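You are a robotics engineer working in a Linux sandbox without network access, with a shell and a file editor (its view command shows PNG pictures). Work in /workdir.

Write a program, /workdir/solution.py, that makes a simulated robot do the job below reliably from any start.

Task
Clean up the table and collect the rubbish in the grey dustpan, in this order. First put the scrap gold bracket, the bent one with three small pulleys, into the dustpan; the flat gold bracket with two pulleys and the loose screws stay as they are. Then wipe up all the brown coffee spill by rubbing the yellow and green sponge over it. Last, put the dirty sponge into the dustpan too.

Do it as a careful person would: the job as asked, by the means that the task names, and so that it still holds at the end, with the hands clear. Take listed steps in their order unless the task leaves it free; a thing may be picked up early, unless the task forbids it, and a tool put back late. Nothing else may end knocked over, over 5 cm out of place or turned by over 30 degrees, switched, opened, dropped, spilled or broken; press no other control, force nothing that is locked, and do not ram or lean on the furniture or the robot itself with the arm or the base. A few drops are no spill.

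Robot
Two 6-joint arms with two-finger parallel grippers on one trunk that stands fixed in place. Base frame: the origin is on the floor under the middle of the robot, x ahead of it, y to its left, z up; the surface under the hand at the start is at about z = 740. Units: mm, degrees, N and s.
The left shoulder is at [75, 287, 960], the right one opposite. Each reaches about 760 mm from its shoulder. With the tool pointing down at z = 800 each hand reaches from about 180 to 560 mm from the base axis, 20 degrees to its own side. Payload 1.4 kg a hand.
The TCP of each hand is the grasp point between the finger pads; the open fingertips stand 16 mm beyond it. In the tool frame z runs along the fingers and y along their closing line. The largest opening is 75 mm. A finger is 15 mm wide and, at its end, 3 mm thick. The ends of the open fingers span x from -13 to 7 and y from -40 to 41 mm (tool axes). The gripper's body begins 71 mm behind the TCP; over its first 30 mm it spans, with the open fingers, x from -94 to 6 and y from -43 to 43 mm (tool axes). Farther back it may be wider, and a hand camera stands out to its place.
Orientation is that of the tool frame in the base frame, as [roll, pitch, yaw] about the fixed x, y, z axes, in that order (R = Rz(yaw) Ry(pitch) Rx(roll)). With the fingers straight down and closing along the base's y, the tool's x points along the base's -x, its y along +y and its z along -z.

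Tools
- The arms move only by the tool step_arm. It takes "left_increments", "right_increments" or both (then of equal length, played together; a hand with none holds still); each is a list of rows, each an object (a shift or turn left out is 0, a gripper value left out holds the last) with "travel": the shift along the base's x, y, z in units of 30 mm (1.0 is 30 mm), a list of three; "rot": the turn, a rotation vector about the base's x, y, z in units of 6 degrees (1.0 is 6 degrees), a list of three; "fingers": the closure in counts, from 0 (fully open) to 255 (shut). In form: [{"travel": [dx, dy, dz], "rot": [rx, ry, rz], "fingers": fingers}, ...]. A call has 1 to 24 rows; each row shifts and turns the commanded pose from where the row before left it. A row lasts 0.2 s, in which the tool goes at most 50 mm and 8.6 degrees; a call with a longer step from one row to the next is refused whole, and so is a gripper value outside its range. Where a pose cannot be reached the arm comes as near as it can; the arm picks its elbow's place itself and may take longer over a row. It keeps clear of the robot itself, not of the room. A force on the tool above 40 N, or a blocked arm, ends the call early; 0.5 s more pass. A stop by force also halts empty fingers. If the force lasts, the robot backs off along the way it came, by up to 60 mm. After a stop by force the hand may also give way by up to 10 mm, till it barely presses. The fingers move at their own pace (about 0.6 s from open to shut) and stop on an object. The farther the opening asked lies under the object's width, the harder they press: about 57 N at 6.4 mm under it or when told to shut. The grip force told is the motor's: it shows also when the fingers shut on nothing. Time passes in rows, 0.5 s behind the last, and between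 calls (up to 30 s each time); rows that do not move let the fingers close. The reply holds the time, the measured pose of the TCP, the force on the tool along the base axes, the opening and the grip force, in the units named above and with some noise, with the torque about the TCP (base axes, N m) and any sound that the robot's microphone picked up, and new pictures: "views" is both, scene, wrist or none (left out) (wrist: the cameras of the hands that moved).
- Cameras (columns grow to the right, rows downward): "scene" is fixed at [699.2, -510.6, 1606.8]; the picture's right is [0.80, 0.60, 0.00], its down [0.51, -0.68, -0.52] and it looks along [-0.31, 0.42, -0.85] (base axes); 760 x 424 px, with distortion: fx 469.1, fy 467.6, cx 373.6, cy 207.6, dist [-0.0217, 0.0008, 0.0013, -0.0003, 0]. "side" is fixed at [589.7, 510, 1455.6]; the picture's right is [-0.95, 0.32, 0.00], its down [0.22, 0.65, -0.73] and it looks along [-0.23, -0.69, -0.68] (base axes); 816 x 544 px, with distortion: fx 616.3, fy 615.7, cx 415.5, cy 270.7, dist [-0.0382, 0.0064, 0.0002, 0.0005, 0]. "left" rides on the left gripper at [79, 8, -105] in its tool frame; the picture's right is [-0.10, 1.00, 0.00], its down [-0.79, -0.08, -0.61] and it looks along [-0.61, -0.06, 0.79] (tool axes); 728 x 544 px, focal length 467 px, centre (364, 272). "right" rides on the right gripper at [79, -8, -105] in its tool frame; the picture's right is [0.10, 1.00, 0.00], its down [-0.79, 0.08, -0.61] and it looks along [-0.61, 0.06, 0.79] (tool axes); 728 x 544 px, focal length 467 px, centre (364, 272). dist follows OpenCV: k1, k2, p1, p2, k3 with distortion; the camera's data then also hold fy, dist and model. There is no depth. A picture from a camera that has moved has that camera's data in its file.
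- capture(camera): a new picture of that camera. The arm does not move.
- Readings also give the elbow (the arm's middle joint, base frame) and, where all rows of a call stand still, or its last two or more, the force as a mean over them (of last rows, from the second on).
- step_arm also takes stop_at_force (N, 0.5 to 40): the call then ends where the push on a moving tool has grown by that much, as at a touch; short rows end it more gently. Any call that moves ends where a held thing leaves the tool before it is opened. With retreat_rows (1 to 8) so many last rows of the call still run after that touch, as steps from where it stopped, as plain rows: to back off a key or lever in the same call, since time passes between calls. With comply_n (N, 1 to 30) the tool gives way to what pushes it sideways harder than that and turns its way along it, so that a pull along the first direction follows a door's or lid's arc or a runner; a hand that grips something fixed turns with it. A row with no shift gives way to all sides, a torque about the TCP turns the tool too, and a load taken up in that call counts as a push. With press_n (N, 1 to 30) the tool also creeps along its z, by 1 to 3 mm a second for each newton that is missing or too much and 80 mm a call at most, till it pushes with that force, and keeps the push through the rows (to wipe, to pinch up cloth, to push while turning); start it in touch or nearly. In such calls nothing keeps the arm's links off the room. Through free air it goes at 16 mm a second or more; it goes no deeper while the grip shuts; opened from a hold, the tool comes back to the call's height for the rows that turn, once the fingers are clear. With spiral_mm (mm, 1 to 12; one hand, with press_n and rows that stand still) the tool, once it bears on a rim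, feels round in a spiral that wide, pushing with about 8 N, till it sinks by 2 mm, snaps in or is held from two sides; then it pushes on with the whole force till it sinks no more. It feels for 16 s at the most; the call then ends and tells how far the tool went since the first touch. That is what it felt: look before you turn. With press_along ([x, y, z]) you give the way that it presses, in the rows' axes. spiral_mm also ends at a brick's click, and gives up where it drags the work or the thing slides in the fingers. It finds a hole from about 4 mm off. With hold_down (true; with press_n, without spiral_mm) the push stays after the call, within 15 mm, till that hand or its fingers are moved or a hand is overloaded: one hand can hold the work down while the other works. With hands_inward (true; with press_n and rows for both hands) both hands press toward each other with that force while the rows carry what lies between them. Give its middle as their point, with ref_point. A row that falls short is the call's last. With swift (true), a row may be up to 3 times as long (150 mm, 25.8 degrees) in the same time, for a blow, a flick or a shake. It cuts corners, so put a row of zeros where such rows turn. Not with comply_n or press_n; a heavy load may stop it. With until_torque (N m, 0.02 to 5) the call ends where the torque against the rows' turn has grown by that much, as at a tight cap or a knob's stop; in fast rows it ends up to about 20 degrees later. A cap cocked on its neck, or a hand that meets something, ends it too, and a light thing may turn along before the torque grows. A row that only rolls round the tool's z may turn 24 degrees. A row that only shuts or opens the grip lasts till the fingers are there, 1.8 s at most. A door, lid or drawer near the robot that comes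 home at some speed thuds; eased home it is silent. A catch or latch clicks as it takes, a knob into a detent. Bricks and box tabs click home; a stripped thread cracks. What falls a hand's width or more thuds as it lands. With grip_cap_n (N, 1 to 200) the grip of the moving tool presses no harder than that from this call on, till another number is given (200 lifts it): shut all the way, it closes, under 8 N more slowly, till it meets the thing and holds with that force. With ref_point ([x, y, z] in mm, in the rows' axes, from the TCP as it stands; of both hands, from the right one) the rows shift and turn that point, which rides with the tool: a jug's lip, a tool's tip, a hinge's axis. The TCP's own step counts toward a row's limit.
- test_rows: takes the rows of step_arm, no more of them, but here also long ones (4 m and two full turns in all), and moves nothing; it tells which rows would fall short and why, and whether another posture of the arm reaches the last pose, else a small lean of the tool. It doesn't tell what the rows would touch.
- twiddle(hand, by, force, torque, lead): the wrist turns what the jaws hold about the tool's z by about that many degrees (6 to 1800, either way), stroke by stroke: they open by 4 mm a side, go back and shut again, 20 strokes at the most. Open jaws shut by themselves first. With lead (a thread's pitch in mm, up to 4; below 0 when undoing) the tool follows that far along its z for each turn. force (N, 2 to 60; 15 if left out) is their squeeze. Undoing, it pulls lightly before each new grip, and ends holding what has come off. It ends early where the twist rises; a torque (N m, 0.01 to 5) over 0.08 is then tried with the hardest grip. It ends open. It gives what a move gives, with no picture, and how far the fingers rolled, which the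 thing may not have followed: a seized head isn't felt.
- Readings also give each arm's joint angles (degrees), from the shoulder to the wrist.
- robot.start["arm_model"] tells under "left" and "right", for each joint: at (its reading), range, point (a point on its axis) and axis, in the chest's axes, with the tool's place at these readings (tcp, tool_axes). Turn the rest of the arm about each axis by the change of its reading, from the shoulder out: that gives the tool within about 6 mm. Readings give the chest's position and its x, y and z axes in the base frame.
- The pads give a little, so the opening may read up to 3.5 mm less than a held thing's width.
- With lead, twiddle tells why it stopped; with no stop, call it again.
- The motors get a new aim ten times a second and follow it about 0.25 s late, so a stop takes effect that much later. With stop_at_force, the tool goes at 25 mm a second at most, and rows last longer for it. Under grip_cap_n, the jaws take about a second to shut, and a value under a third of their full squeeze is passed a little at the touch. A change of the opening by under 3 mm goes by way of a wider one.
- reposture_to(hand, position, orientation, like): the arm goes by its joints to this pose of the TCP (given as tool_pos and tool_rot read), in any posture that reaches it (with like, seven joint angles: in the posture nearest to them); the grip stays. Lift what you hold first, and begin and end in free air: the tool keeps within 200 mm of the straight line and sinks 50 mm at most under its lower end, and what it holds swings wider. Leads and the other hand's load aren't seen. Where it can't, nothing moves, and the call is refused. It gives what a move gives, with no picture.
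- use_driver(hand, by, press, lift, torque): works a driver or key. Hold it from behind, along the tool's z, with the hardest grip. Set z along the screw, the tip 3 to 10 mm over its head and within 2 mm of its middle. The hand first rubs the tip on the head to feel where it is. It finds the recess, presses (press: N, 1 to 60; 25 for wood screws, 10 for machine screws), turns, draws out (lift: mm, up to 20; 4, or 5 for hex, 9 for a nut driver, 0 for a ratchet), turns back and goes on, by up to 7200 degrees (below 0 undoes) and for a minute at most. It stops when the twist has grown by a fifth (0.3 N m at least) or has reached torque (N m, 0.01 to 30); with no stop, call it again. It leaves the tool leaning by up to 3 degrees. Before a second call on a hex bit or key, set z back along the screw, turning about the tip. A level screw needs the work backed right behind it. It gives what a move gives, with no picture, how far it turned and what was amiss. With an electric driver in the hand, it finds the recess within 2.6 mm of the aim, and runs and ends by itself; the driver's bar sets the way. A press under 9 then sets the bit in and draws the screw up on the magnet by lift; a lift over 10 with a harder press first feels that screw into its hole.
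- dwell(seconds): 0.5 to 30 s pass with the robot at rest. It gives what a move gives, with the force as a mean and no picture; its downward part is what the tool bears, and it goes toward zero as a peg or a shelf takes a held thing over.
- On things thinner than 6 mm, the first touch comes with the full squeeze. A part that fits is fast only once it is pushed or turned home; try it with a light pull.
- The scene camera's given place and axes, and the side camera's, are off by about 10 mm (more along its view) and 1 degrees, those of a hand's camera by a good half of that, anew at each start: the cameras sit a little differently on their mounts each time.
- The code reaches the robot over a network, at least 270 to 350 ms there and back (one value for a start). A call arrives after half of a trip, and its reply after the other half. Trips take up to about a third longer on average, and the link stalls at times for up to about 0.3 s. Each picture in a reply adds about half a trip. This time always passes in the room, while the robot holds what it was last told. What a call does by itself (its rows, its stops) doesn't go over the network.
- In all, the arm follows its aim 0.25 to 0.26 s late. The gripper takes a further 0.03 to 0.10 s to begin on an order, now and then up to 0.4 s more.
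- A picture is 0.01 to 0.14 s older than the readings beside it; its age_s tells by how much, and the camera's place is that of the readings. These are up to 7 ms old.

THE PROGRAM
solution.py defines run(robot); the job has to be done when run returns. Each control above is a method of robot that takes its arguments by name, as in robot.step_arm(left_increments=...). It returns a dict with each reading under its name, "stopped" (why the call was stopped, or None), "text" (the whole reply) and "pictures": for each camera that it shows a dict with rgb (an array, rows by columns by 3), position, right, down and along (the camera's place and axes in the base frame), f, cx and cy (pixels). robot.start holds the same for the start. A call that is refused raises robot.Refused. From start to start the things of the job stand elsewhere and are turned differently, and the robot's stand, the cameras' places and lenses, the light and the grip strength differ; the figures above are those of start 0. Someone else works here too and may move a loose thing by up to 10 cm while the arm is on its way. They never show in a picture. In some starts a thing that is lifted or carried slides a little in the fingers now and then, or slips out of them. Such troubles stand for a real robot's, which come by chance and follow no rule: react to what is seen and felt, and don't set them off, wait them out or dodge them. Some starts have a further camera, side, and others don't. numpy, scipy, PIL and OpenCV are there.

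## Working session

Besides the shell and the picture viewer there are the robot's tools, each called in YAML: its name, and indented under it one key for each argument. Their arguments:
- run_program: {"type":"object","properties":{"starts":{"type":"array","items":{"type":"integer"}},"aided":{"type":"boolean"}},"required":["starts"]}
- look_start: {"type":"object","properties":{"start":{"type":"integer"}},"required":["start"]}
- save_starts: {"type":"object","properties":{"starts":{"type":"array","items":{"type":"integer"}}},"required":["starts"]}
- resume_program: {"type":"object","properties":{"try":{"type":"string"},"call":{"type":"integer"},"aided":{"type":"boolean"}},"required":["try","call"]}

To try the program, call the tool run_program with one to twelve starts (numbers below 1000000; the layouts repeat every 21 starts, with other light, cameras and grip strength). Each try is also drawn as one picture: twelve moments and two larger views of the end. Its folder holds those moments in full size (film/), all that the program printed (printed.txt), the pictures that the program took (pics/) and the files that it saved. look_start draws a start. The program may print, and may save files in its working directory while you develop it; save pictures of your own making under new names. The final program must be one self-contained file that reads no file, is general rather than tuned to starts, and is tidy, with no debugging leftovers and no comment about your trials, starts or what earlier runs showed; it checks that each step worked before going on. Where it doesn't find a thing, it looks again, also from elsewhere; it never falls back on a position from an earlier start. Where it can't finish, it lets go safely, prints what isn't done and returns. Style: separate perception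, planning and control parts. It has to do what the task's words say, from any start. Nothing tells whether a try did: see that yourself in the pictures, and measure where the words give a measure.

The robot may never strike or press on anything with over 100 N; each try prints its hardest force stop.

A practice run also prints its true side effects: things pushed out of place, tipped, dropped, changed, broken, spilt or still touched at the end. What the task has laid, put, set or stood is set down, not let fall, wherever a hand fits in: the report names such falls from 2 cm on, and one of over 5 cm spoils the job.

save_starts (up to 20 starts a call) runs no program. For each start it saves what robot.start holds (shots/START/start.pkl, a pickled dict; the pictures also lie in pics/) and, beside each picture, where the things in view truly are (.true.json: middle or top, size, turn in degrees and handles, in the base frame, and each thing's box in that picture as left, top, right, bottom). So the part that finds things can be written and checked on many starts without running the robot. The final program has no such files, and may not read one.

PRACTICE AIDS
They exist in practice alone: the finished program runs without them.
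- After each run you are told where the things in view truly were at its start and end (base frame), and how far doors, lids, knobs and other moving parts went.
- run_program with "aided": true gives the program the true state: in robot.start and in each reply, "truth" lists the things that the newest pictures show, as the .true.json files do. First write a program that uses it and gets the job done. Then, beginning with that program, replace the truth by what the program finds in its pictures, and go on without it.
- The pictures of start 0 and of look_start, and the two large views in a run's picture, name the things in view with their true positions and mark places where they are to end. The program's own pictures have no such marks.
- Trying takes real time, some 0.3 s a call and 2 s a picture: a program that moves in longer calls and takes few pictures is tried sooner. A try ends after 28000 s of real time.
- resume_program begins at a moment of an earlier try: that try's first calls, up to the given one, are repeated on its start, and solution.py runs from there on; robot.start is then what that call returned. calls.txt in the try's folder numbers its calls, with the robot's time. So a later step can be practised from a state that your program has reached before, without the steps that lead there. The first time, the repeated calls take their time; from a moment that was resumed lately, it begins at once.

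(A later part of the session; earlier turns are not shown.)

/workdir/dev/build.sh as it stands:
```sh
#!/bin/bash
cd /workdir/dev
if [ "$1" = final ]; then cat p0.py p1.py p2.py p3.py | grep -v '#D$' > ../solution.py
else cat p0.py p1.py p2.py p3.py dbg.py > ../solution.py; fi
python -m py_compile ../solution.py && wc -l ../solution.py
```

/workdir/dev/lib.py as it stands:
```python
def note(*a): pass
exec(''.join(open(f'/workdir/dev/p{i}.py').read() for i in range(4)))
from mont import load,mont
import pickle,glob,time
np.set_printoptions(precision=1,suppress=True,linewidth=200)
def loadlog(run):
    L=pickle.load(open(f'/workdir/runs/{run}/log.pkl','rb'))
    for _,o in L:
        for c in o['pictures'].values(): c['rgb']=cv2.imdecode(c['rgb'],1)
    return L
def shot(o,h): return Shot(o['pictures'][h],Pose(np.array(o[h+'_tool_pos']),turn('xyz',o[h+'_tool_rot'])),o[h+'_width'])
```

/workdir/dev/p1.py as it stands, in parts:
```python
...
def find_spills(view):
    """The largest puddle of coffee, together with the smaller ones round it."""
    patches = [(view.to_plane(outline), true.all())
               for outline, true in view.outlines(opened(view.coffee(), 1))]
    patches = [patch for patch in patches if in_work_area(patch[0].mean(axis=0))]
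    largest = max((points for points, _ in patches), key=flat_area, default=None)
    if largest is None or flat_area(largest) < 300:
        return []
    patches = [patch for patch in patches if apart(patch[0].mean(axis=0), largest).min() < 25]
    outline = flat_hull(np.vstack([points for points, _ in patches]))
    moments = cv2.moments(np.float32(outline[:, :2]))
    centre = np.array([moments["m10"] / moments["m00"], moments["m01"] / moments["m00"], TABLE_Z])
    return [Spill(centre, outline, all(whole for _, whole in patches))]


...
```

```bash
cd /workdir/dev; sed -i 's/if apart(patch\[0\].mean(axis=0), largest).min() < 25\]/if apart(patch[0][::4, None], largest[::4]).min() < 15]/' p1.py; wc -l p?.py; python t4.py
```

```text
  238 p0.py
  344 p1.py
  248 p2.py
  519 p3.py
 1349 total
0 ('r', 21.1, [16, 41, -6, -7], 0.0) ('l', 4.0, [-23, 11, 13, 48], 0.0) ('r', 5.2, [50, 27, -12, -21], 0.0) 1.3 ('r', 2.8, [41, 12, -12, -44], 0.0) [ 603.2 -144.6  855.7] 30.0 1.1
1 ('r', 17.1, [13, 24, 3, 111], 0.0) ('l', 3.9, [-11, 10, -14, -54], 0.0) ('r', 10.4, [54, 29, 32, 52], 0.0) 1.2 ('r', 0.0, [40, 0, 0, 102], 0.0) [ 605.4 -187.8  861.9] 25.0 1.8
2 ('r', 11.1, [27, 29, 2, 3], 0.0) ('l', 2.9, [-3, -4, -3, 40], 0.0) None 2.0 ('r', 1.8, [38, 11, 2, 13], 0.0) [516.6 -49.  867.3] 20.0 1.4
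3 ('r', 11.8, [10, 28, 8, 14], 0.0) ('l', 4.4, [-38, 9, -15, -56], 0.0) ('r', 0.6, [56, 0, 0, 26], 0.0) 1.7 ('r', 0.0, [44, 0, 0, 98], 0.0) [ 569.6 -182.5  868. ] 20.0 1.5
4 ('r', 18.0, [9, 23, -1, -93], 0.0) ('l', 6.7, [-34, 33, 15, 21], 0.0) ('r', 3.2, [50, 9, -15, -57], 0.0) 1.3 ('r', 0.0, [40, 0, 0, 101], 0.0) [ 602.9 -173.4  861.5] 25.0 1.5
5 ('r', 13.5, [3, 23, 4, -80], 0.0) ('l', 3.2, [-37, 8, -8, -45], 0.0) ('r', 1.3, [55, 4, 3, 41], 0.0) 1.4 ('r', 0.0, [34, 0, 0, -73], 0.0) [ 580.9 -216.4  867.5] 20.0 1.4
6 ('r', 10.8, [7, 19, 23, 48], 0.0) ('l', 4.1, [-12, 10, 14, 51], 0.0) ('r', 7.2, [64, 39, -15, -18], 0.0) 1.4 ('r', 0.0, [35, 0, 0, -68], 0.0) [ 553.5 -191.5  868.1] 20.0 1.5
7 ('r', 10.0, [25, 3, -11, 105], 0.0) ('l', 1.1, [0, 0, 0, 95], 0.0) ('r', 7.1, [58, 36, 23, 28], 0.0) 1.1 ('r', 0.0, [48, 0, 0, 90], 0.0) [ 527.  -147.   872.5] 15.0 1.7
8 ('r', 18.7, [20, 26, 0, 113], 0.0) ('l', 5.0, [-16, 11, 0, 3], 0.0) ('r', 23.4, [59, 25, -36, -69], 0.0) 3.2 ('r', 2.1, [48, 2, -11, 103], 0.0) [ 602.5 -126.4  856.3] 30.0 1.4
9 ('r', 10.5, [12, 18, 24, 51], 0.0) ('l', 6.0, [-8, 15, -9, -30], 0.0) None 3.3 ('r', 0.1, [29, 0, 0, -69], 0.0) [ 543.9 -143.9  872.4] 15.0 1.7
10 ('r', 11.5, [12, 29, -21, -33], 0.0) ('l', 8.8, [-18, 12, -13, -46], 0.0) ('r', 20.3, [41, 26, 35, 67], 0.0) 6.1 ('r', 0.0, [40, 0, 0, 102], 0.0) [ 579.9 -217.6  870.2] 20.0 2.1
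11 ('r', 9.7, [23, 17, 0, 0], 0.0) ('l', 2.8, [1, 0, 0, 5], 0.0) None 2.8 ('r', 0.0, [37, 0, 0, -75], 0.0) [501.9 -99.6 875.8] 10.0 1.6
12 ('r', 14.6, [18, 23, -4, -99], 0.0) ('l', 5.6, [-3, 5, 1, 10], 0.0) None 4.7 ('r', 2.7, [46, 2, -5, 110], 0.0) [557.5 -95.9 867.5] 20.0 2.7
13 ('r', 12.8, [19, 16, 1, 74], 0.0) ('l', 3.8, [-1, 15, 9, 32], 0.0) None 1.1 ('r', 1.8, [48, 2, -11, 104], 0.0) [ 548.1 -147.5  868. ] 20.0 1.6
14 ('r', 12.4, [16, 15, -1, 84], 0.0) ('l', 7.4, [-17, 5, -1, -100], 0.0) ('r', 9.2, [50, 41, 7, 8], 0.0) 4.4 ('r', 1.9, [36, 9, 7, 39], 0.0) [ 555.3 -190.3  867.2] 20.0 2.5
15 ('r', 8.8, [16, 13, 11, 39], 0.0) ('l', 0.5, [-18, 0, 0, 30], 0.0) ('r', 6.6, [51, 35, -24, -30], 0.0) 0.5 ('r', 0.0, [48, 0, 0, 98], 0.0) [ 520.2 -148.8  872.1] 15.0 1.2
16 ('r', 10.5, [13, 28, 11, 20], 0.0) ('l', 5.2, [-20, 11, 0, 2], 0.0) ('r', 14.3, [54, 23, -30, -70], 0.0) 3.4 ('r', 2.8, [41, 13, -12, -43], 0.0) [ 557.9 -156.6  867.8] 20.0 1.7
17 ('r', 11.0, [11, 23, 0, 0], 0.0) ('l', 4.2, [-24, 17, -1, -5], 0.0) ('r', 8.5, [53, 13, -10, -84], 0.0) 1.5 ('r', 2.8, [48, 2, -11, 101], 0.0) [ 563.3 -184.8  867.4] 20.0 1.5
18 ('r', 19.7, [16, 39, -23, -49], 0.0) ('l', 3.8, [-23, 17, 4, 13], 0.0) ('r', 8.4, [60, 17, -25, -66], 0.0) 1.1 ('r', 2.6, [46, 2, -5, 110], 0.0) [ 618.1 -164.7  856.4] 30.0 1.2
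19 ('r', 12.3, [4, 14, 39, 67], 0.0) ('l', 5.0, [-22, 0, 0, 91], 0.0) ('r', 5.0, [55, 29, 6, 11], 0.0) 5.0 ('r', 0.1, [48, 0, 0, 95], 0.0) [ 555.2 -182.7  872.3] 15.0 3.0
20 ('r', 15.8, [12, 30, 1, 18], 0.0) ('l', 3.9, [-5, 9, 15, 59], 0.0) None 1.2 ('r', 0.1, [40, 0, 0, 104], 0.0) [ 594.5 -183.1  862.6] 25.0 1.3
```

```bash
cd /workdir/dev; ./build.sh
```

```text
1409 ../solution.py
```

run_program:
  starts: [0,2,3,7]
  aided: true

```text
start 0: the program crashed; ended at 292 s after 192 calls; force stops 0; side effects: dust sponge was laid on the spill, not wiped over it; picture: runs/009_start0/film.png
truly, at the start (base frame, mm): three pulley bracket middle [679.0, -134.0, 753.0], turned -74.0 degrees; dustpan middle [445.0, -232.0, 772.0], turned -90.0 degrees; sponge middle [451.0, 140.0, 756.0]; sorting tray middle [628.0, -335.0, 750.0], turned -90.0 degrees; dial cord pulley middle [670.0, -133.0, 756.0], turned to -0.0 degrees (shut 0.0, open 360.0); snapped dial cord middle [647.0, -46.0, 751.0]; dial cord pulley middle [679.0, -128.0, 747.0], turned to -0.0 degrees (shut 0.0, open 360.0); dial cord pulley middle [620.0, 122.0, 749.0], turned to -0.0 degrees (shut 0.0, open 360.0); dial cord pulley middle [674.0, -113.0, 744.0], turned to 0.0 degrees (shut 0.0, open 360.0); 13 mm flat washer middle [623.0, 29.0, 740.0], turned -39.0 degrees; two pulley bracket middle [629.0, 110.0, 746.0], turned -90.0 degrees
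truly, at the end (base frame, mm): three pulley bracket middle [521.0, -299.0, 757.0], turned -60.0 degrees; dustpan middle [445.0, -232.0, 772.0], turned -90.0 degrees; sponge middle [451.0, 140.0, 756.0]; dial cord pulley middle [513.0, -300.0, 760.0], turned to -19.6 degrees (shut 0.0, open 360.0); dial cord pulley middle [519.0, -293.0, 751.0], turned to 0.8 degrees (shut 0.0, open 360.0); dial cord pulley middle [512.0, -279.0, 748.0], turned to -4.2 degrees (shut 0.0, open 360.0); sorting tray middle [628.0, -335.0, 750.0], turned -90.0 degrees; 6 mm pan head screw middle [646.0, -59.0, 742.0], turned -158.0 degrees; snapped dial cord middle [647.0, -46.0, 751.0]; 5 mm pan head screw middle [636.0, -37.0, 742.0], turned -81.0 degrees; 6 mm pan head screw middle [639.0, -31.0, 742.0], turned -65.0 degrees; 5 mm pan head screw middle [660.0, -39.0, 742.0], turned 15.0 degrees; bagged pot washer middle [772.0, -172.0, 741.0], turned -90.0 degrees; 6 mm pan head screw middle [672.0, -48.0, 742.0], turned 72.0 degrees; 5 mm pan head screw middle [644.0, -29.0, 742.0], turned 14.0 degrees; 6 mm pan head screw middle [668.0, -43.0, 742.0], turned 88.0 degrees
truly, parts that move: dial cord pulley turns from 0 (shut) to 360 (open) degrees: -0 at the start, -0 to -0 on the way, -0 at the end; dial cord pulley turns from 0 (shut) to 360 (open) degrees: -0 at the start, -0 to -0 on the way, -0 at the end; dial cord pulley turns from 0 (shut) to 360 (open) degrees: -0 at the start, -0 to -0 on the way, -0 at the end; dial cord pulley turns from 0 (shut) to 360 (open) degrees: 0 at the start, 0 to 0 on the way, 0 at the end; dial cord pulley turns from 0 (shut) to 360 (open) degrees: -0 at the start, -0 to -0 on the way, -0 at the end; dial cord pulley turns from 0 (shut) to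 360 (open) degrees: -0 at the start, -0 to -0 on the way, -0 at the end; parts scale tare button slides from 0 (shut) to 2 (open) mm: -0 at the start, -0 to -0 on the way, -0 at the end; dial cord pulley turns from 0 (shut) to 360 (open) degrees: -0 at the start, -0 to -0 on the way, -0 at the end
TROUBLE the right hand did not meet the bench
TROUBLE the fingers missed the bracket
TROUBLE the right hand did not meet the bench
TROUBLE the right arm did not get where it was sent
TROUBLE the right hand did not meet the bench
Traceback (most recent call last):
  File "solution.py", line 1404, in run
    try: _run(_Robot(robot))
         ~~~~^^^^^^^^^^^^^^^
  File "solution.py", line 1349, in run
    Cleanup(robot).run()
    ~~~~~~~~~~~~~~~~~~^^
  File "solution.py", line 1337, in run
    trouble = self.persist(step)
  File "solution.py", line 1318, in persist
    step()
    ~~~~^^
  File "solution.py", line 1289, in wipe
    arm = self.take(SPONGE, self.wipes)
  File "solution.py", line 1223, in take
    looker, thing = self.locate(kind, holder and self.other(holder))
                    ~~~~~~~~~~~^^^^^^^^^^^^^^^^^^^^^^^^^^^^^^^^^^^^^
  File "solution.py", line 1105, in locate
    check(kind.name, rough, "rough")  #D
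    ~~~~~^^^^^^^^^^^^^^^^^^^^^^^^^^^
  File "solution.py", line 1372, in check
    e = ('err', c - t['centre'], 'yaw', round(float(skew(thing.yaw, t['yaw']))))
                                                                    ~^^^^^^^
KeyError: 'yaw'

start 2: the program crashed; ended at 128 s after 75 calls; force stops 0; side effects: dust sponge was laid on the spill, not wiped over it; picture: runs/009_start2/film.png
truly, at the start (base frame, mm): three pulley bracket middle [571.0, -28.0, 753.0], turned -148.0 degrees; dustpan middle [421.0, -310.0, 772.0], turned -91.0 degrees; sponge middle [461.0, 239.0, 756.0]; dial cord pulley middle [569.0, -19.0, 756.0], turned to -0.0 degrees (shut 0.0, open 360.0); dial cord pulley middle [576.0, -26.0, 747.0], turned to -0.0 degrees (shut 0.0, open 360.0); dial cord pulley middle [590.0, -18.0, 744.0], turned to 0.0 degrees (shut 0.0, open 360.0); dial cord pulley middle [620.0, 122.0, 749.0], turned to -0.0 degrees (shut 0.0, open 360.0); snapped dial cord middle [647.0, -46.0, 751.0]; 13 mm flat washer middle [623.0, 29.0, 740.0], turned -39.0 degrees; two pulley bracket middle [630.0, 110.0, 746.0], turned -90.0 degrees
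truly, at the end (base frame, mm): three pulley bracket middle [481.0, -363.0, 757.0], turned 140.0 degrees; dustpan middle [418.0, -315.0, 772.0], turned -92.0 degrees; sponge middle [461.0, 239.0, 756.0]; dial cord pulley middle [488.0, -359.0, 760.0], turned to -874.4 degrees (shut 0.0, open 360.0); dial cord pulley middle [484.0, -368.0, 751.0], turned to 0.3 degrees (shut 0.0, open 360.0); dial cord pulley middle [496.0, -379.0, 748.0], turned to 19.7 degrees (shut 0.0, open 360.0); sorting tray middle [628.0, -335.0, 750.0], turned -90.0 degrees; pulled tuning knob middle [630.0, -600.0, 749.0], turned -90.0 degrees; tuner circuit board middle [730.0, -525.0, 749.0], turned -82.0 degrees; pulled tone knob middle [615.0, -655.0, 749.0], turned -10.0 degrees; pulled tone knob middle [665.0, -645.0, 749.0], turned -50.0 degrees; 6 mm pan head screw middle [646.0, -59.0, 742.0], turned -158.0 degrees; cross screwdriver middle [605.0, 360.0, 755.0], turned -82.0 degrees; snapped dial cord middle [646.0, -46.0, 750.0]; bagged pot washer middle [772.0, -172.0, 741.0], turned -90.0 degrees; 6 mm pan head screw middle [639.0, -32.0, 742.0], turned -65.0 degrees
truly, parts that move: dial cord pulley turns from 0 (shut) to 360 (open) degrees: -0 at the start, -0 to -0 on the way, -0 at the end; dial cord pulley turns from 0 (shut) to 360 (open) degrees: -0 at the start, -0 to -0 on the way, -0 at the end; dial cord pulley turns from 0 (shut) to 360 (open) degrees: 0 at the start, 0 to 0 on the way, 0 at the end; dial cord pulley turns from 0 (shut) to 360 (open) degrees: -0 at the start, -0 to -0 on the way, -0 at the end; dial cord pulley turns from 0 (shut) to 360 (open) degrees: -0 at the start, -0 to -0 on the way, -0 at the end; dial cord pulley turns from 0 (shut) to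 360 (open) degrees: -0 at the start, -0 to -0 on the way, -0 at the end; parts scale tare button slides from 0 (shut) to 2 (open) mm: -0 at the start, -0 to -0 on the way, -0 at the end; dial cord pulley turns from 0 (shut) to 360 (open) degrees: 0.4 at the start, 0.4 to 0.4 on the way, 0.4 at the end
Traceback (most recent call last):
  File "solution.py", line 1404, in run
    try: _run(_Robot(robot))
         ~~~~^^^^^^^^^^^^^^^
  File "solution.py", line 1349, in run
    Cleanup(robot).run()
    ~~~~~~~~~~~~~~~~~~^^
  File "solution.py", line 1337, in run
    trouble = self.persist(step)
  File "solution.py", line 1318, in persist
    step()
    ~~~~^^
  File "solution.py", line 1289, in wipe
    arm = self.take(SPONGE, self.wipes)
  File "solution.py", line 1223, in take
    looker, thing = self.locate(kind, holder and self.other(holder))
                    ~~~~~~~~~~~^^^^^^^^^^^^^^^^^^^^^^^^^^^^^^^^^^^^^
  File "solution.py", line 1105, in locate
    check(kind.name, rough, "rough")  #D
    ~~~~~^^^^^^^^^^^^^^^^^^^^^^^^^^^
  File "solution.py", line 1372, in check
    e = ('err', c - t['centre'], 'yaw', round(float(skew(thing.yaw, t['yaw']))))
                                                                    ~^^^^^^^
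KeyError: 'yaw'

start 3: the program crashed; ended at 107 s after 63 calls; force stops 0; side effects: dust sponge was laid on the spill, not wiped over it; picture: runs/009_start3/film.png
truly, at the start (base frame, mm): three pulley bracket middle [626.0, -179.0, 753.0], turned -153.0 degrees; dustpan middle [395.0, -282.0, 772.0], turned -90.0 degrees; sponge middle [328.0, 75.0, 756.0]; dial cord pulley middle [570.0, 72.0, 749.0], turned to -0.0 degrees (shut 0.0, open 360.0); two pulley bracket middle [580.0, 60.0, 746.0], turned -90.0 degrees; 13 mm flat washer middle [573.0, -21.0, 740.0], turned -39.0 degrees; snapped dial cord middle [597.0, -96.0, 751.0]; dial pointer carriage middle [588.0, 29.0, 747.0], turned -86.0 degrees; dial cord pulley middle [599.0, 51.0, 749.0], turned to -0.0 degrees (shut 0.0, open 360.0); dial cord pulley middle [625.0, -170.0, 756.0], turned to -0.0 degrees (shut 0.0, open 360.0); dial cord pulley middle [632.0, -178.0, 747.0], turned to -0.0 degrees (shut 0.0, open 360.0); dial cord spring middle [614.0, -77.0, 742.0], turned -19.0 degrees; 12.8 mm crowned washer middle [611.0, -2.0, 740.0], turned -73.0 degrees; 12.8 mm crowned washer middle [614.0, -54.0, 740.0], turned -56.0 degrees; sorting tray middle [578.0, -385.0, 750.0], turned -90.0 degrees; dial cord pulley middle [646.0, -171.0, 744.0], turned to 0.0 degrees (shut 0.0, open 360.0)
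truly, at the end (base frame, mm): three pulley bracket middle [347.0, -327.0, 757.0], turned -122.0 degrees; dustpan middle [403.0, -285.0, 772.0], turned -90.0 degrees; sponge middle [328.0, 75.0, 756.0]; dial cord pulley middle [342.0, -320.0, 760.0], turned to -6.7 degrees (shut 0.0, open 360.0); dial cord pulley middle [351.0, -323.0, 751.0], turned to 0.0 degrees (shut 0.0, open 360.0); dial cord pulley middle [360.0, -310.0, 748.0], turned to 0.0 degrees (shut 0.0, open 360.0); sorting tray middle [578.0, -385.0, 750.0], turned -90.0 degrees; 6 mm pan head screw middle [596.0, -109.0, 742.0], turned -158.0 degrees; cross screwdriver middle [555.0, 310.0, 755.0], turned -82.0 degrees; snapped dial cord middle [597.0, -96.0, 751.0]; 5 mm pan head screw middle [586.0, -87.0, 742.0], turned -81.0 degrees; 6 mm pan head screw middle [589.0, -82.0, 742.0], turned -65.0 degrees; 5 mm pan head screw middle [610.0, -89.0, 742.0], turned 15.0 degrees; 6 mm pan head screw middle [622.0, -98.0, 742.0], turned 72.0 degrees; dial cord spring middle [614.0, -77.0, 742.0], turned -19.0 degrees; 4 mm pan head screw middle [594.0, -44.0, 742.0], turned 17.0 degrees
truly, parts that move: dial cord pulley turns from 0 (shut) to 360 (open) degrees: -0 at the start, -0 to -0 on the way, -0 at the end; dial cord pulley turns from 0 (shut) to 360 (open) degrees: -0 at the start, -0 to -0 on the way, -0 at the end; dial cord pulley turns from 0 (shut) to 360 (open) degrees: -0 at the start, -0 to -0 on the way, -0 at the end; dial cord pulley turns from 0 (shut) to 360 (open) degrees: -0 at the start, -0 to -0 on the way, -0 at the end; dial cord pulley turns from 0 (shut) to 360 (open) degrees: 0 at the start, 0 to 0 on the way, 0 at the end; dial cord pulley turns from 0 (shut) to 360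 (open) degrees: -0 at the start, -0 to -0 on the way, -0 at the end; receiver band knob turns from 0 (shut) to 120 (open) degrees: 0 at the start, 0 to 0 on the way, 0 at the end; dial cord pulley turns from 0 (shut) to 360 (open) degrees: -3.4 at the start, -3.4 to -3.4 on the way, -3.4 at the end
Traceback (most recent call last):
  File "solution.py", line 1404, in run
    try: _run(_Robot(robot))
         ~~~~^^^^^^^^^^^^^^^
  File "solution.py", line 1349, in run
    Cleanup(robot).run()
    ~~~~~~~~~~~~~~~~~~^^
  File "solution.py", line 1337, in run
    trouble = self.persist(step)
  File "solution.py", line 1318, in persist
    step()
    ~~~~^^
  File "solution.py", line 1289, in wipe
    arm = self.take(SPONGE, self.wipes)
  File "solution.py", line 1223, in take
    looker, thing = self.locate(kind, holder and self.other(holder))
                    ~~~~~~~~~~~^^^^^^^^^^^^^^^^^^^^^^^^^^^^^^^^^^^^^
  File "solution.py", line 1105, in locate
    check(kind.name, rough, "rough")  #D
    ~~~~~^^^^^^^^^^^^^^^^^^^^^^^^^^^
  File "solution.py", line 1372, in check
    e = ('err', c - t['centre'], 'yaw', round(float(skew(thing.yaw, t['yaw']))))
                                                                    ~^^^^^^^
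KeyError: 'yaw'

start 7: the program crashed; ended at 110 s after 64 calls; force stops 0; side effects: dust sponge was laid on the spill, not wiped over it; picture: runs/009_start7/film.png
truly, at the start (base frame, mm): three pulley bracket middle [573.0, -140.0, 753.0], turned 130.0 degrees; dustpan middle [395.0, -232.0, 772.0], turned -90.0 degrees; sponge middle [343.0, 256.0, 756.0]; dial cord pulley middle [570.0, 122.0, 749.0], turned to -0.0 degrees (shut 0.0, open 360.0); two pulley bracket middle [580.0, 110.0, 746.0], turned -90.0 degrees; dial pointer carriage middle [588.0, 79.0, 747.0], turned -86.0 degrees; dial cord pulley middle [600.0, 101.0, 749.0], turned to -0.0 degrees (shut 0.0, open 360.0); pulled tuning knob middle [580.0, -600.0, 749.0], turned -90.0 degrees; 12.8 mm crowned washer middle [611.0, 48.0, 740.0], turned -73.0 degrees; sorting tray middle [578.0, -335.0, 750.0], turned -90.0 degrees; snapped dial cord middle [597.0, -46.0, 751.0]; pulled tone knob middle [565.0, -655.0, 749.0], turned -10.0 degrees; 12.8 mm crowned washer middle [614.0, -4.0, 740.0], turned -56.0 degrees; dial cord spring middle [614.0, -27.0, 742.0], turned -19.0 degrees
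truly, at the end (base frame, mm): three pulley bracket middle [335.0, -271.0, 757.0], turned -20.0 degrees; dustpan middle [396.0, -222.0, 772.0], turned -91.0 degrees; sponge middle [343.0, 256.0, 756.0]; dial cord pulley middle [330.0, -278.0, 760.0], turned to -2.1 degrees (shut 0.0, open 360.0); dial cord pulley middle [330.0, -268.0, 751.0], turned to 0.0 degrees (shut 0.0, open 360.0); dial cord pulley middle [316.0, -262.0, 748.0], turned to 0.1 degrees (shut 0.0, open 360.0); sorting tray middle [578.0, -335.0, 750.0], turned -90.0 degrees; 6 mm pan head screw middle [596.0, -59.0, 742.0], turned -158.0 degrees; cross screwdriver middle [555.0, 360.0, 755.0], turned -82.0 degrees; snapped dial cord middle [597.0, -46.0, 751.0]; 5 mm pan head screw middle [586.0, -37.0, 742.0], turned -81.0 degrees; 6 mm pan head screw middle [589.0, -32.0, 742.0], turned -65.0 degrees; 5 mm pan head screw middle [594.0, -29.0, 742.0], turned 14.0 degrees; split washer middle [579.0, -16.0, 740.0], turned -28.0 degrees; 5 mm pan head screw middle [610.0, -39.0, 742.0], turned 15.0 degrees; 5 mm pan head screw middle [570.0, -5.0, 742.0], turned 107.0 degrees
truly, parts that move: dial cord pulley turns from 0 (shut) to 360 (open) degrees: -0 at the start, -0 to -0 on the way, -0 at the end; dial cord pulley turns from 0 (shut) to 360 (open) degrees: -0 at the start, -0 to -0 on the way, -0 at the end; dial cord pulley turns from 0 (shut) to 360 (open) degrees: -0 at the start, -0 to -0 on the way, -0 at the end; dial cord pulley turns from 0 (shut) to 360 (open) degrees: 0 at the start, 0 to 0 on the way, 0 at the end; dial cord pulley turns from 0 (shut) to 360 (open) degrees: -0 at the start, -0 to -0 on the way, -0 at the end; parts scale tare button slides from 0 (shut) to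 2 (open) mm: -0 at the start, -0 to -0 on the way, -0 at the end; receiver band knob turns from 0 (shut) to 120 (open) degrees: 0 at the start, 0 to 0 on the way, 0 at the end; dial cord pulley turns from 0 (shut) to 360 (open) degrees: -0 at the start, -0 to -0 on the way, -0 at the end
Traceback (most recent call last):
  File "solution.py", line 1404, in run
    try: _run(_Robot(robot))
         ~~~~^^^^^^^^^^^^^^^
  File "solution.py", line 1349, in run
    Cleanup(robot).run()
    ~~~~~~~~~~~~~~~~~~^^
  File "solution.py", line 1337, in run
    trouble = self.persist(step)
  File "solution.py", line 1318, in persist
    step()
    ~~~~^^
  File "solution.py", line 1289, in wipe
    arm = self.take(SPONGE, self.wipes)
  File "solution.py", line 1223, in take
    looker, thing = self.locate(kind, holder and self.other(holder))
                    ~~~~~~~~~~~^^^^^^^^^^^^^^^^^^^^^^^^^^^^^^^^^^^^^
  File "solution.py", line 1105, in locate
    check(kind.name, rough, "rough")  #D
    ~~~~~^^^^^^^^^^^^^^^^^^^^^^^^^^^
  File "solution.py", line 1372, in check
    e = ('err', c - t['centre'], 'yaw', round(float(skew(thing.yaw, t['yaw']))))
                                                                    ~^^^^^^^
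KeyError: 'yaw'
```

```bash
cd /workdir/runs; cut -c1-200 009_start7/trace.txt | sed 's/  */ /g'
```

```text
# pan [ 394.7 -205.5 740. ] 268.4 1.0 0.85 0.9
4 r t 4.1 n 9 p [ 289.9 -331.2 981.6] e [-0.2 -1.3 1.7] [-0.2 -0.4 0.2] f [-1.9 -0.9 0.1] w 74.9 0.0 sl 23 right joints allow a turn about the tool's z of: [120.0, -120.0]
5 l t 6.2 n 6 p [277.8 -3.1 973.2] e [-0.9 3.3 1.1] [0.2 0.4 0.5] f [-4.3 5.8 -2.4] w 75.0 0.1 sl 20 left joints allow a turn about the tool's z of: [140.0, -100.0]
6 l t 7.2 n 1 p [277.9 -3.2 973.3] e [-0.8 3.2 1.2] [0.2 0.4 0.5] f [-2.7 4.2 -2.1] w 75.0 0.1 sl 20 left joints allow a turn about the tool's z of: [140.0, -100.0]
7 l t 10.8 n 13 p [407.6 172.7 973.9] e [-1.8 -0.3 1.8] [ 0.4 -0.3 0.1] f [-6.6 1.7 -4.4] w 75.0 0.1 sl 22 left joints allow a turn about the tool's z of: [100.0, -140.0]
8 l t 11.8 n 1 p [407.9 173. 974. ] e [-1.5 -0. 1.9] [ 0.3 -0.4 0.1] f [-3.6 0.9 -1.5] w 75.0 0.1 sl 22 left joints allow a turn about the tool's z of: [100.0, -140.0]
9 l t 14.4 n 8 p [384.7 55.7 906.6] e [-0.2 2.1 2.6] [-0.3 -0.1 0.1] f [-6.7 5.1 -1.7] w 75.0 0.0 sl 26 left joints allow a turn about the tool's z of: [120.0, -120.0]
10 l t 15.5 n 1 p [384.9 55.4 906.7] e [0. 1.8 2.7] [-0.4 -0.2 0.1] f [-4.4 4.3 -1.5] w 75.0 0.1 sl 26 left joints allow a turn about the tool's z of: [120.0, -120.0]
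11 l t 17.1 n 3 p [403.2 41.2 840.6] e [-2.9 3.1 1.5] [-0.1 0.2 0.1] f [-10.1 7.9 -0.9] w 75.0 0.1 sl 37 left joints allow a turn about the tool's z of: [120.0, -120.0]
12 l t 18.1 n 1 p [404.7 40.9 841. ] e [-1.4 2.8 1.9] [-0.3 -0. 0.1] f [-4.1 3.6 -0.2] w 75.0 0.1 sl 37 left joints allow a turn about the tool's z of: [120.0, -120.0]
# tips [[230.6 240.5]
 [490.1 220.5]]
# mount [ 6.1 0.8 -0.2]
# tilt [-3.2 2.7 3.1] [-1.5 -3.1 0. 2.5 2.1 0. -0.7 -0.2 0. -0.2 1.2 0. -1.1 0.9 1. ]
# spill left [408.3 10.5 740. ]
13 l t 22.8 n 17 p [292. 330.1 977.7] e [ 1.9 -0. -2.2] [-0. 0.1 -0.1] f [-1.4 0.8 -0.5] w 75.0 0.0 sl 29 left joints allow a turn about the tool's z of: [120.0, -120.0]
14 r t 26.4 n 14 p [ 418.7 -122.2 973.7] e [ 0.2 -2.5 1.1] [-0. -0.7 -0.6] f [-1.9 -2.5 -0.2] w 74.9 0.2 sl 12 right joints allow a turn about the tool's z of: [130.0, -100.0]
15 r t 27.4 n 1 p [ 418.8 -122.1 973.7] e [ 0.3 -2.4 1.1] [-0. -0.7 -0.6] f [-3.8 -2.3 -1.4] w 74.9 0.0 sl 12 right joints allow a turn about the tool's z of: [130.0, -100.0]
16 r t 31.0 n 13 p [270.4 44.6 974.1] e [-0.3 -1.4 1.5] [0.6 0.1 0.1] f [-3.9 -6.7 -3.5] w 74.9 0.0 sl 11 right joints allow a turn about the tool's z of: [100.0, -140.0]
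17 r t 32.1 n 1 p [270.3 44.7 974.2] e [-0.4 -1.3 1.6] [0.6 0.1 0.1] f [-3.4 -5.2 -3. ] w 74.9 0.1 sl 11 right joints allow a turn about the tool's z of: [100.0, -140.0]
18 r t 34.7 n 8 p [381.9 -0.6 906.8] e [-0.4 2.6 2.4] [ 0.2 -0.6 -0.1] f [-9.1 -7.3 -2.2] w 74.9 0.1 sl 10 right joints allow a turn about the tool's z of: [120.0, -120.0]
19 r t 35.7 n 1 p [382.2 -0.7 906.9] e [-0.1 2.5 2.5] [ 0.2 -0.6 -0.1] f [-5.3 -4.1 -0.1] w 74.9 0.0 sl 10 right joints allow a turn about the tool's z of: [120.0, -120.0]
20 r t 37.5 n 3 p [393.7 9.8 834.8] e [-1.7 1.3 -4.2] [-0.3 0.2 0.1] f [7.5 6.6 0.1] w 74.9 0.1 sl 35 right joints allow a turn about the tool's z of: [120.0, -120.0]
21 r t 38.5 n 1 p [393.1 9.9 834.2] e [-2.3 1.4 -4.8] [-0.5 0.2 0.1] f [ 3. 3.3 -1. ] w 74.9 0.0 sl 35 right joints allow a turn about the tool's z of: [120.0, -120.0]
# tips [[228.6 188.5]
 [485.5 207.5]]
# mount [-1.4 1.4 -8.2]
# tilt [-1. -0.7 2. ] [ 0. 0.4 0. 0. 0.1 0. -0.1 -1.4 0. 0. 0.8 0. -0.3 -0.2 0.7]
# spill right [409.6 18.9 740. ]
22 r t 43.6 n 19 p [ 288.2 -328.3 973.9] e [-1.9 1.6 -6. ] [-0.1 0.7 0.2] f [-1.1 0.1 -2.8] w 74.9 0.0 sl 22 right joints allow a turn about the tool's z of: [120.0, -120.0]
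# pan [ 390.1 -228.7 740. ] 268.3 1.0 0.84 0.91
# pan [ 398.7 -238.8 740. ] 270.46 1.0 0.95 1.34
# check pan (array([ 393.1, -276.8, 740. ]), 268, array(0), True) err [ -0.6 -1.8 -32. ] yaw -2
# check bracket rough (array([ 564.1, -138.6, 753.5]), -55, array([49.5, 24.1, 27. ]), True) err [-8.9 1.4 0.5] yaw -5
26 r t 50.2 n 17 p [ 528.7 -147.5 871.2] e [-0.1 -3.5 2.9] [ 0.2 -0.5 -0.6] f [-12.4 -4.4 -1.9] w 74.9 0.0 sl 9 right joints allow a turn about the tool's z of: [120.0, -120.0]
27 r t 51.3 n 1 p [ 528.7 -147.3 871.3] e [-0.1 -3.3 3. ] [ 0.2 -0.6 -0.6] f [-7.2 -2.2 -0.6] w 74.9 0.0 sl 9 right joints allow a turn about the tool's z of: [120.0, -120.0]
# check bracket examine (array([ 572.4, -137.5, 753.5]), -47, array([54.1, 34. , 27. ]), True) err [-0.6 2.5 0.5] yaw 3
# pan [ 383.3 -240.6 740. ] 264.98 0.63 0.76 0.47
# pan [ 400.2 -236.5 740. ] 269.93 0.75 0.97 1.29
# plan right bracket cost 9.6 at [ 574.5 -139.7 759.1] posture [ 25.2 3.7 -11.4 107.9] zxy [132.7 0. 12. ] thing yaw -47.27 open 56.0 slack 16.23
30 r t 58.7 n 17 p [ 561.6 -131.3 820.7] e [-3. -2.3 -7.4] [ 0. 0.6 -0.6] f [ 4.3 2. -0.9] w 56.0 0.0 sl 15 right joints allow a turn about the tool's z of: [30.0, -10.0]
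31 r t 59.9 n 2 p [ 567.5 -129.9 813.7] e [-0.2 2.5 7.6] [ 0.7 -0.8 -0.5] f [0.6 0.7 1.5] w 56.0 0.0 sl 18 right joints allow a turn about the tool's z of: [30.0, -10.0]
32 r t 60.9 n 1 p [ 567.5 -129.9 813.7] e [-0.2 2.5 7.6] [ 0.7 -0.8 -0.5] f [0.7 0.2 1.4] w 56.0 0.0 sl 18 right joints allow a turn about the tool's z of: [30.0, -10.0]
# check bracket servo (array([ 575.6, -143.4, 753.5]), -52, array([59. , 29.6, 27. ]), True) err [ 2.6 -3.4 0.5] yaw -2
# offset [ 4.4 -4.8 0. ] [-1.2 -1.2 0. ] -5.12
33 r t 62.6 n 3 p [ 569.4 -134.2 798.7] e [-0.5 3.8 7.6] [ 0.7 -0.8 -0.2] f [2.4 2.7 1.4] w 56.0 0.0 sl 20 right joints allow a turn about the tool's z of: [30.0, -10.0]
34 r t 63.8 n 2 p [ 571.8 -138.3 785.6] e [-0.2 3.8 8. ] [ 0.6 -0.8 -0.2] f [-0.9 0.5 1.8] w 56.0 0.1 sl 20 right joints allow a turn about the tool's z of: [40.0, -10.0]
35 r t 65.0 n 2 p [ 573. -140.8 776.2] e [-0.1 3.2 7.7] [ 0.6 -0.8 -0.2] f [-0.5 0.2 2.5] w 56.0 0.0 sl 19 right joints allow a turn about the tool's z of: [40.0, -10.0]
36 r t 66.1 n 1 p [ 573. -141.6 768.4] e [-0.9 3.1 5.9] [ 0.5 -0.5 -0.2] f [-1.1 0.1 1.6] w 56.0 0.1 sl 19 right joints allow a turn about the tool's z of: [40.0, -10.0]
37 r t 67.1 n 1 p [ 573.2 -143.6 761. ] e [-2.2 2. 4.5] [ 0.3 -0.3 -0.2] f [-4. -0.5 1.6] w 56.0 0.0 sl 19 right joints allow a turn about the tool's z of: [40.0, -10.0]
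38 r t 68.1 n 1 p [ 573.6 -144.1 757.2] e [-2.7 2.5 6.7] [ 0.3 -0.3 -0.1] f [-3.8 -1.3 4.1] w 56.1 0.0 sl 18 right joints allow a turn about the tool's z of: [40.0, -10.0]
39 r t 69.1 n 1 p [ 573.8 -144.4 757. ] e [-3.4 3.1 12.5] [ 0.3 -0.3 -0.1] f [-8.8 -2.2 4.5] w 56.1 0.0 sl 18 right joints allow a turn about the tool's z of: [40.0, -10.0]
40 r t 70.2 n 1 p [ 574. -144.4 756.7] e [-4. 4.1 18.2] [ 0.2 -0.1 -0.1] f [-11.6 -3.2 6.7] w 55.5 0.0 sl 18 right joints allow a turn about the tool's z of: [40.0, -10.0]
41 r t 71.2 n 1 p [ 574. -144.1 757.5] e [-2.8 3. 10.5] [ 0.2 -0.1 -0.1] f [0.1 1.2 3.2] w 55.9 0.1 sl 18 right joints allow a turn about the tool's z of: [40.0, -10.0]
# touch -1.45 0.0
42 r t 72.2 n 1 p [ 573.9 -144.2 757.4] e [-2.9 2.9 10.4] [ 0.2 -0.1 -0.1] f [-0.3 0.5 3.7] w 55.9 0.1 sl 18 right joints allow a turn about the tool's z of: [40.0, -10.0]
# check bracket servo (array([ 574.1, -144.4, 753.5]), -57, array([62.9, 30.8, 27. ]), True) err [ 1.1 -4.4 0.5] yaw -7
# offset [ 2. -2.2 0. ] [-1.3 -1.2 0. ] -9.54
43 r t 75.9 n 4 p [ 577.6 -143.9 757. ] e [ 0.8 3.2 10. ] [ 0.4 -1. -0.1] f [-2.5 -0.4 2.4] w 26.8 22.2 sl 18 right joints allow a turn about the tool's z of: [40.0, -10.0]
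44 r t 77.7 n 5 p [ 569.9 -144.7 797.1] e [ -3.6 -4.5 -12.9] [-0.5 1.4 0. ] f [-0.5 -1.1 -1.6] w 26.8 22.1 sl 20 right joints allow a turn about the tool's z of: [30.0, -10.0]
45 r t 78.7 n 1 p [ 569.9 -144.6 797.1] e [ -3.6 -4.4 -12.9] [-0.5 1.4 0. ] f [-0.5 -0.1 -2. ] w 26.8 22.3 sl 20 right joints allow a turn about the tool's z of: [30.0, -10.0]
# check bracket held 0.42 w 26.8 None in hand [-3.8 0.3 5.9] thought [-3.1 0. 4.4]
# plan right bracket cost 7.33 at [ 329. -283.2 758.4] posture [ -0.7 -12.2 2.6 -16.4] zxy [-17.3 -1. 12.4] thing yaw -197.27 open 56.0 slack 89.54
46 r t 84.6 n 24 p [ 415.5 -232.4 830.2] e [-1.8 -0.8 -4.8] [-0.2 0.7 0.5] f [ 9.5 2.2 -1.5] w 26.8 21.8 sl 49 right joints allow a turn about the tool's z of: [140.0, -90.0]
47 r t 88.1 n 13 p [ 326.3 -284.4 800.1] e [-2.7 -1.2 -3.9] [-0.3 0.8 0.9] f [ 5.6 -0.1 -1.9] w 26.8 21.5 sl 71 right joints allow a turn about the tool's z of: [100.0, -140.0]
# pan [ 396.1 -232.8 740. ] 271.72 0.79 0.8 0.68
# pan [ 401. -238.4 740. ] 271.32 0.78 0.86 1.23
50 r t 91.1 n 1 p [ 326. -284.5 800. ] e [-3. -1.3 -4. ] [-0.3 0.8 0.8] f [ 3.5 0.2 -1.1] w 26.8 22.2 sl 71 right joints allow a turn about the tool's z of: [100.0, -140.0]
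# check bracket held 0.41 w 26.8 None in hand [-5. 1.8 5.4] thought [-3.1 0. 4.4]
51 r t 92.5 n 2 p [ 331.5 -284.7 790.9] e [ 0.4 -2.4 1.2] [-0.3 -0.4 0.7] f [0. 0.9 1.5] w 26.8 22.0 sl 76 right joints allow a turn about the tool's z of: [100.0, -140.0]
52 r t 93.7 n 2 p [ 330.3 -283.9 779.9] e [ 1. -2.6 1.5] [-0.4 -0.5 0.7] f [0. 0.4 1.5] w 26.8 21.4 sl 81 right joints allow a turn about the tool's z of: [100.0, -140.0]
53 r t 94.8 n 1 p [ 330.2 -283.6 772.9] e [ 1.8 -2.8 2.1] [-0.4 -0.5 0.6] f [0.6 0.8 1.8] w 26.8 22.0 sl 84 right joints allow a turn about the tool's z of: [100.0, -140.0]
54 r t 95.8 n 1 p [ 329.5 -283.5 766. ] e [ 1.9 -2.9 1.2] [-0.4 -0.5 0.6] f [-0.7 -1.3 1.8] w 26.8 21.8 sl 86 right joints allow a turn about the tool's z of: [100.0, -140.0]
55 r t 96.8 n 1 p [ 329.1 -283.3 761.4] e [ 1.5 -2.7 2.6] [-0.3 -0.5 0.6] f [-0.1 -0.6 2.4] w 26.8 22.3 sl 89 right joints allow a turn about the tool's z of: [100.0, -140.0]
56 r t 97.9 n 1 p [ 329.3 -283.4 760.9] e [ 1.7 -2.8 8.1] [-0.3 -0.6 0.6] f [-3.1 0.5 7.8] w 26.8 21.8 sl 91 right joints allow a turn about the tool's z of: [100.0, -140.0]
57 r t 98.9 n 1 p [ 330.1 -284.2 760.3] e [ 2.5 -3.6 13.5] [-0.4 -0.7 0.5] f [-3. 0.5 11.2] w 26.7 22.2 sl 93 right joints allow a turn about the tool's z of: [100.0, -140.0]
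58 r t 99.9 n 1 p [ 329.4 -283.6 761.1] e [ 1.8 -3. 6.4] [-0.4 -0.5 0.6] f [0.2 0.1 5.9] w 26.7 21.9 sl 90 right joints allow a turn about the tool's z of: [100.0, -140.0]
# set down 3.3
59 r t 101.7 n 4 p [ 326.9 -283.9 761.1] e [-0.7 -3.3 6.4] [-0.1 -0. 0.4] f [-0.4 0.1 4.9] w 55.9 0.1 sl 90 right joints allow a turn about the tool's z of: [100.0, -140.0]
60 r t 104.0 n 7 p [ 334.2 -286.2 822.1] e [-4.5 0.2 -6. ] [-0. 0.9 -0.1] f [ 0.3 -0.9 -3.9] w 55.9 0.0 sl 60 right joints allow a turn about the tool's z of: [100.0, -140.0]
61 r t 105.8 n 4 p [ 356.2 -277.6 868.8] e [-1.1 -0.9 -0.3] [ 0.1 -0.2 -0.7] f [-6.5 -0.1 0.2] w 74.8 0.0 sl 20 right joints allow a turn about the tool's z of: [120.0, -120.0]
62 r t 106.8 n 1 p [ 356.5 -277.5 869.1] e [-0.8 -0.8 -0. ] [ 0.2 -0.3 -0.7] f [-5.7 -0.2 0.4] w 74.8 0.0 sl 20 right joints allow a turn about the tool's z of: [120.0, -120.0]
# check bracket examine (array([ 331.5, -273.9, 753.5]), -23, array([57.2, 30. , 27. ]), True) err [-3.5 -2.9 -3.5] yaw -3
# pan [ 391.3 -222.3 740. ] 267.42 0.86 0.8 0.67
# pan [ 403. -228.2 740. ] 271.06 0.79 0.8 1.24
Traceback (most recent call last):
 File "solution.py", line 1404, in run
 try: _run(_Robot(robot))
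 ~~~~^^^^^^^^^^^^^^^
 File "solution.py", line 1349, in run
 Cleanup(robot).run()
 ~~~~~~~~~~~~~~~~~~^^
 File "solution.py", line 1337, in run
 trouble = self.persist(step)
 File "solution.py", line 1318, in persist
 step()
 ~~~~^^
 File "solution.py", line 1289, in wipe
 arm = self.take(SPONGE, self.wipes)
 File "solution.py", line 1223, in take
 looker, thing = self.locate(kind, holder and self.other(holder))
 ~~~~~~~~~~~^^^^^^^^^^^^^^^^^^^^^^^^^^^^^^^^^^^^^
 File "solution.py", line 1105, in locate
 check(kind.name, rough, "rough") #D
 ~~~~~^^^^^^^^^^^^^^^^^^^^^^^^^^^
 File "solution.py", line 1372, in check
 e = ('err', c - t['centre'], 'yaw', round(float(skew(thing.yaw, t['yaw']))))
 ~^^^^^^^
KeyError: 'yaw'
```

```bash
cd /workdir/runs; sed 's/  */ /g' 009_start0/trace.txt | cut -c1-190 | awk '/check bracket rough/{f=1} f' | head -32; grep -h "check pan\|tilt" 009_*/trace.txt | sed 's/  */ /g'
```

```text
# check bracket rough (array([ 676.6, -137.3, 753.5]), -78, array([63.3, 25.5, 27. ]), True) err [-2.4 -3.3 0.5] yaw -4
26 r t 51.6 n 20 p [ 607.5 -150.4 865. ] e [ 2.7 -3.7 4.4] [ 0.1 -0.5 -0.5] f [8.4 2.1 2.1] w 75.2 0.0 sl 22 right joints allow a turn about the tool's z of: [120.0, -120.0]
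27 r t 52.6 n 1 p [ 607.4 -150.4 864.7] e [ 2.6 -3.7 4.1] [ 0.1 -0.5 -0.5] f [1. 0. 1.2] w 75.2 0.0 sl 22 right joints allow a turn about the tool's z of: [120.0, -120.0]
# check bracket examine (array([ 667. , -136.9, 753.5]), -86, array([51.5, 35.4, 27. ]), True) err [-12. -2.9 0.5] yaw -12
# pan [ 446.3 -240.6 740. ] 270.07 0.84 0.9 0.99
# pan [ 447.9 -239.2 740. ] 270.44 0.97 0.84 1.48
# plan right bracket cost 17.7 at [ 665.1 -133. 768.5] posture [ 12.3 23.8 -3.4 -97.6] zxy [-86. 24. 0.] thing yaw -86.01 open 57.42 slack 5.36
30 r t 59.1 n 15 p [ 634.4 -136.6 832.4] e [-0.1 -1.5 -5.1] [0. 0.3 0.5] f [7.3 1.7 0.1] w 57.0 0.0 sl 22 right joints allow a turn about the tool's z of: [10.0, -30.0]
31 r t 60.5 n 3 p [ 642.2 -135.8 817.8] e [-2.1 -1.3 2.3] [0. 0.2 0.5] f [-8.3 -1.9 0.3] w 57.0 0.1 sl 17 right joints allow a turn about the tool's z of: [10.0, -30.0]
32 r t 61.5 n 1 p [ 642.3 -135.8 817.9] e [-2. -1.3 2.4] [0. 0.2 0.4] f [-6.4 -1.9 0.3] w 57.0 0.0 sl 17 right joints allow a turn about the tool's z of: [10.0, -30.0]
# check bracket servo (array([ 678.7, -128.4, 753.5]), -80, array([59.9, 30. , 27. ]), True) err [-0.3 5.6 0.5] yaw -6
# offset [-0.5 7.6 0. ] [12.3 0.9 0. ] 6.46
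33 r t 63.2 n 3 p [ 662.9 -130. 807.6] e [ 3.3 -0.1 7.1] [ 0.2 -0.8 0.4] f [-9.3 -2.1 -0.1] w 57.0 0.0 sl 3 right joints allow a turn about the tool's z of: [10.0, -10.0]
34 r t 64.4 n 2 p [ 662.9 -129.8 791.1] e [-0.1 -0.6 3.9] [-0. -0. 0.4] f [ 0.5 -0.6 0.2] w 57.0 0.1 sl 1 right joints allow a turn about the tool's z of: [10.0, -10.0]
35 r t 65.7 n 2 p [ 666. -129.9 775. ] e [-3.1 -1.5 -4.3] [-0.2 1.1 0.4] f [-0.9 -0.1 0.5] w 57.0 0.1 sl -5 right joints allow a turn about the tool's z of: [10.0, 0.0]
36 r t 66.7 n 1 p [ 677.5 -127.7 786.8] e [ 5.7 0.5 13.5] [ 0.5 -1.9 0.3] f [-1.4 0.7 1.3] w 57.0 0.1 sl -7 right joints allow a turn about the tool's z of: [10.0, 0.0]
37 r t 67.9 n 1 p [ 675.6 -127.4 776.2] e [7.2 1.5 9.3] [ 0.6 -1.9 0.4] f [-10.1 -3.1 1.5] w 57.0 0.1 sl -3 right joints allow a turn about the tool's z of: [10.0, 0.0]
38 r t 68.9 n 1 p [ 667.6 -129.8 755.6] e [-3.5 -1.1 -5.3] [-0.1 1.1 0.4] f [ 0.2 -0.8 -0.4] w 57.0 0.0 sl -5 right joints allow a turn about the tool's z of: [10.0, 0.0]
39 r t 70.0 n 1 p [ 680.9 -126.9 779.8] e [ 7.2 1.6 24.9] [ 0.7 -2.6 0.3] f [-4. -1.8 5.6] w 57.0 0.0 sl -8 right joints allow a turn about the tool's z of: [10.0, 0.0]
40 r t 71.4 n 3 p [ 665.5 -129.5 781.8] e [ 3.9 -0.2 -0.3] [ 0.4 -0.8 0.3] f [-3.2 -0.8 -1.1] w 57.0 0.1 sl 3 right joints allow a turn about the tool's z of: [10.0, -10.0]
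# touch 12.29 0.0
41 r t 72.4 n 1 p [ 665.9 -129.5 790.1] e [ 4.3 -0.2 8. ] [ 0.4 -1.1 0.3] f [-12.3 -2.5 0.9] w 57.0 0.1 sl 3 right joints allow a turn about the tool's z of: [10.0, -10.0]
# check bracket servo (array([ 673.8, -118.9, 753.5]), -79, array([54.6, 27. , 27. ]), True) err [-4.2 15.1 0.5] yaw -5
# offset [-0.9 13.6 0. ] [-4.2 -0.3 -0. ] 7.0
42 r t 74.5 n 5 p [ 652.4 -132.4 826.3] e [ 0.6 -2.3 -11.5] [0. 0.5 0.3] f [ 5.8 2.1 -1.8] w 57.0 0.0 sl 4 right joints allow a turn about the tool's z of: [10.0, -10.0]
43 r t 75.9 n 3 p [ 656. -119.3 820.6] e [ 0.5 -3.1 2.8] [0.1 0. 0.3] f [-14.5 -5. 0.2] w 57.0 0.0 sl 1 right joints allow a turn about the tool's z of: [10.0, -10.0]
44 r t 77.2 n 2 p [ 662.7 -116.2 809.4] e [ 2.7 -2.5 5.2] [ 0.2 -0.5 0.4] f [7.5 1. 0.7] w 57.0 0.0 sl -2 right joints allow a turn about the tool's z of: [10.0, 0.0]
45 r t 78.5 n 2 p [ 663.8 -115.9 801.3] e [ 2.2 -2.7 7. ] [ 0.2 -0.2 0.4] f [0.7 0.3 2.1] w 57.0 0.1 sl -2 right joints allow a turn about the tool's z of: [10.0, 0.0]
46 r t 79.5 n 1 p [ 665.2 -115.5 795.5] e [ 1.4 -2.7 8.3] [ 0.2 -0.2 0.4] f [ 0.2 -0.4 1.5] w 57.0 0.0 sl -4 right joints allow a turn about the tool's z of: [10.0, 0.0]
47 r t 80.5 n 1 p [ 667.4 -114.8 789.8] e [ 1.1 -2.2 8.6] [ 0.2 -0.3 0.3] f [-2.7 -1.3 2.3] w 57.0 0.1 sl -6 right joints allow a turn about the tool's z of: [10.0, 0.0]
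48 r t 81.6 n 1 p [ 671.7 -113.5 780.7] e [ 2.8 -1. 5.5] [ 0.4 -1.2 0.3] f [-4.1 -1.4 1.7] w 57.0 0.0 sl -8 right joints allow a turn about the tool's z of: [10.0, 0.0]
49 r t 82.6 n 1 p [ 670.4 -114. 781.8] e [-1.2 -1.7 12.6] [ 0.3 -0.8 0.3] f [-4.5 -2. 3.2] w 57.0 0.0 sl -10 right hand out of reach, approached as far as the arm can: row 1 (row 1: the arm 
# tilt [-0.2 0.1 1.1] [-0.7 -1.8 0. 1.4 1.3 0. -0.3 0. 0. -0.4 0.5 0. -0.1 0. 0.4]
# tilt [ 1.1 -0.9 0.8] [-4.3 4. 0. 2.5 -5.1 0. -0.2 -0.4 0. 2.1 1.5 0. 0.4 -0.3 0.3]
# check pan (array([ 447.3, -283.6, 740. ]), 270, array(0), True) err [ 2.4 -8.6 -32. ] yaw 0
# tilt [ 2.5 -3.4 -2.2] [ 0.1 0.4 0. -0.2 -0.3 0. -0.5 -0.1 0. 0.5 0. 0. 0.8 -1.1 -0.7]
# tilt [ 1.8 1.2 -0.6] [-2.5 2. 0. 1.2 -2.4 0. 0.9 -0.9 0. 0.4 1.3 0. 0.6 0.4 -0.2]
# check pan (array([ 419. , -363.7, 740. ]), 269, array(0), True) err [ -1.3 -10.7 -32. ] yaw 0
# tilt [-4.1 2.9 3.8] [ 2.6 3.5 0. -3.9 -2.1 0. -0.2 -0.3 0. 1.5 -1.1 0. -1.4 1. 1.3]
# tilt [-1.3 -0.5 4. ] [ 1.3 -1. 0. -1. 1.6 0. 0.4 -0.6 0. -0.7 0. 0. -0.4 -0.2 1.3]
# check pan (array([ 393.2, -321.2, 740. ]), 270, array(0), True) err [ -1.5 3.8 -32. ] yaw 0
# tilt [-3.2 2.7 3.1] [-1.5 -3.1 0. 2.5 2.1 0. -0.7 -0.2 0. -0.2 1.2 0. -1.1 0.9 1. ]
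# tilt [-1. -0.7 2. ] [ 0. 0.4 0. 0. 0.1 0. -0.1 -1.4 0. 0. 0.8 0. -0.3 -0.2 0.7]
# check pan (array([ 393.1, -276.8, 740. ]), 268, array(0), True) err [ -0.6 -1.8 -32. ] yaw -2
```

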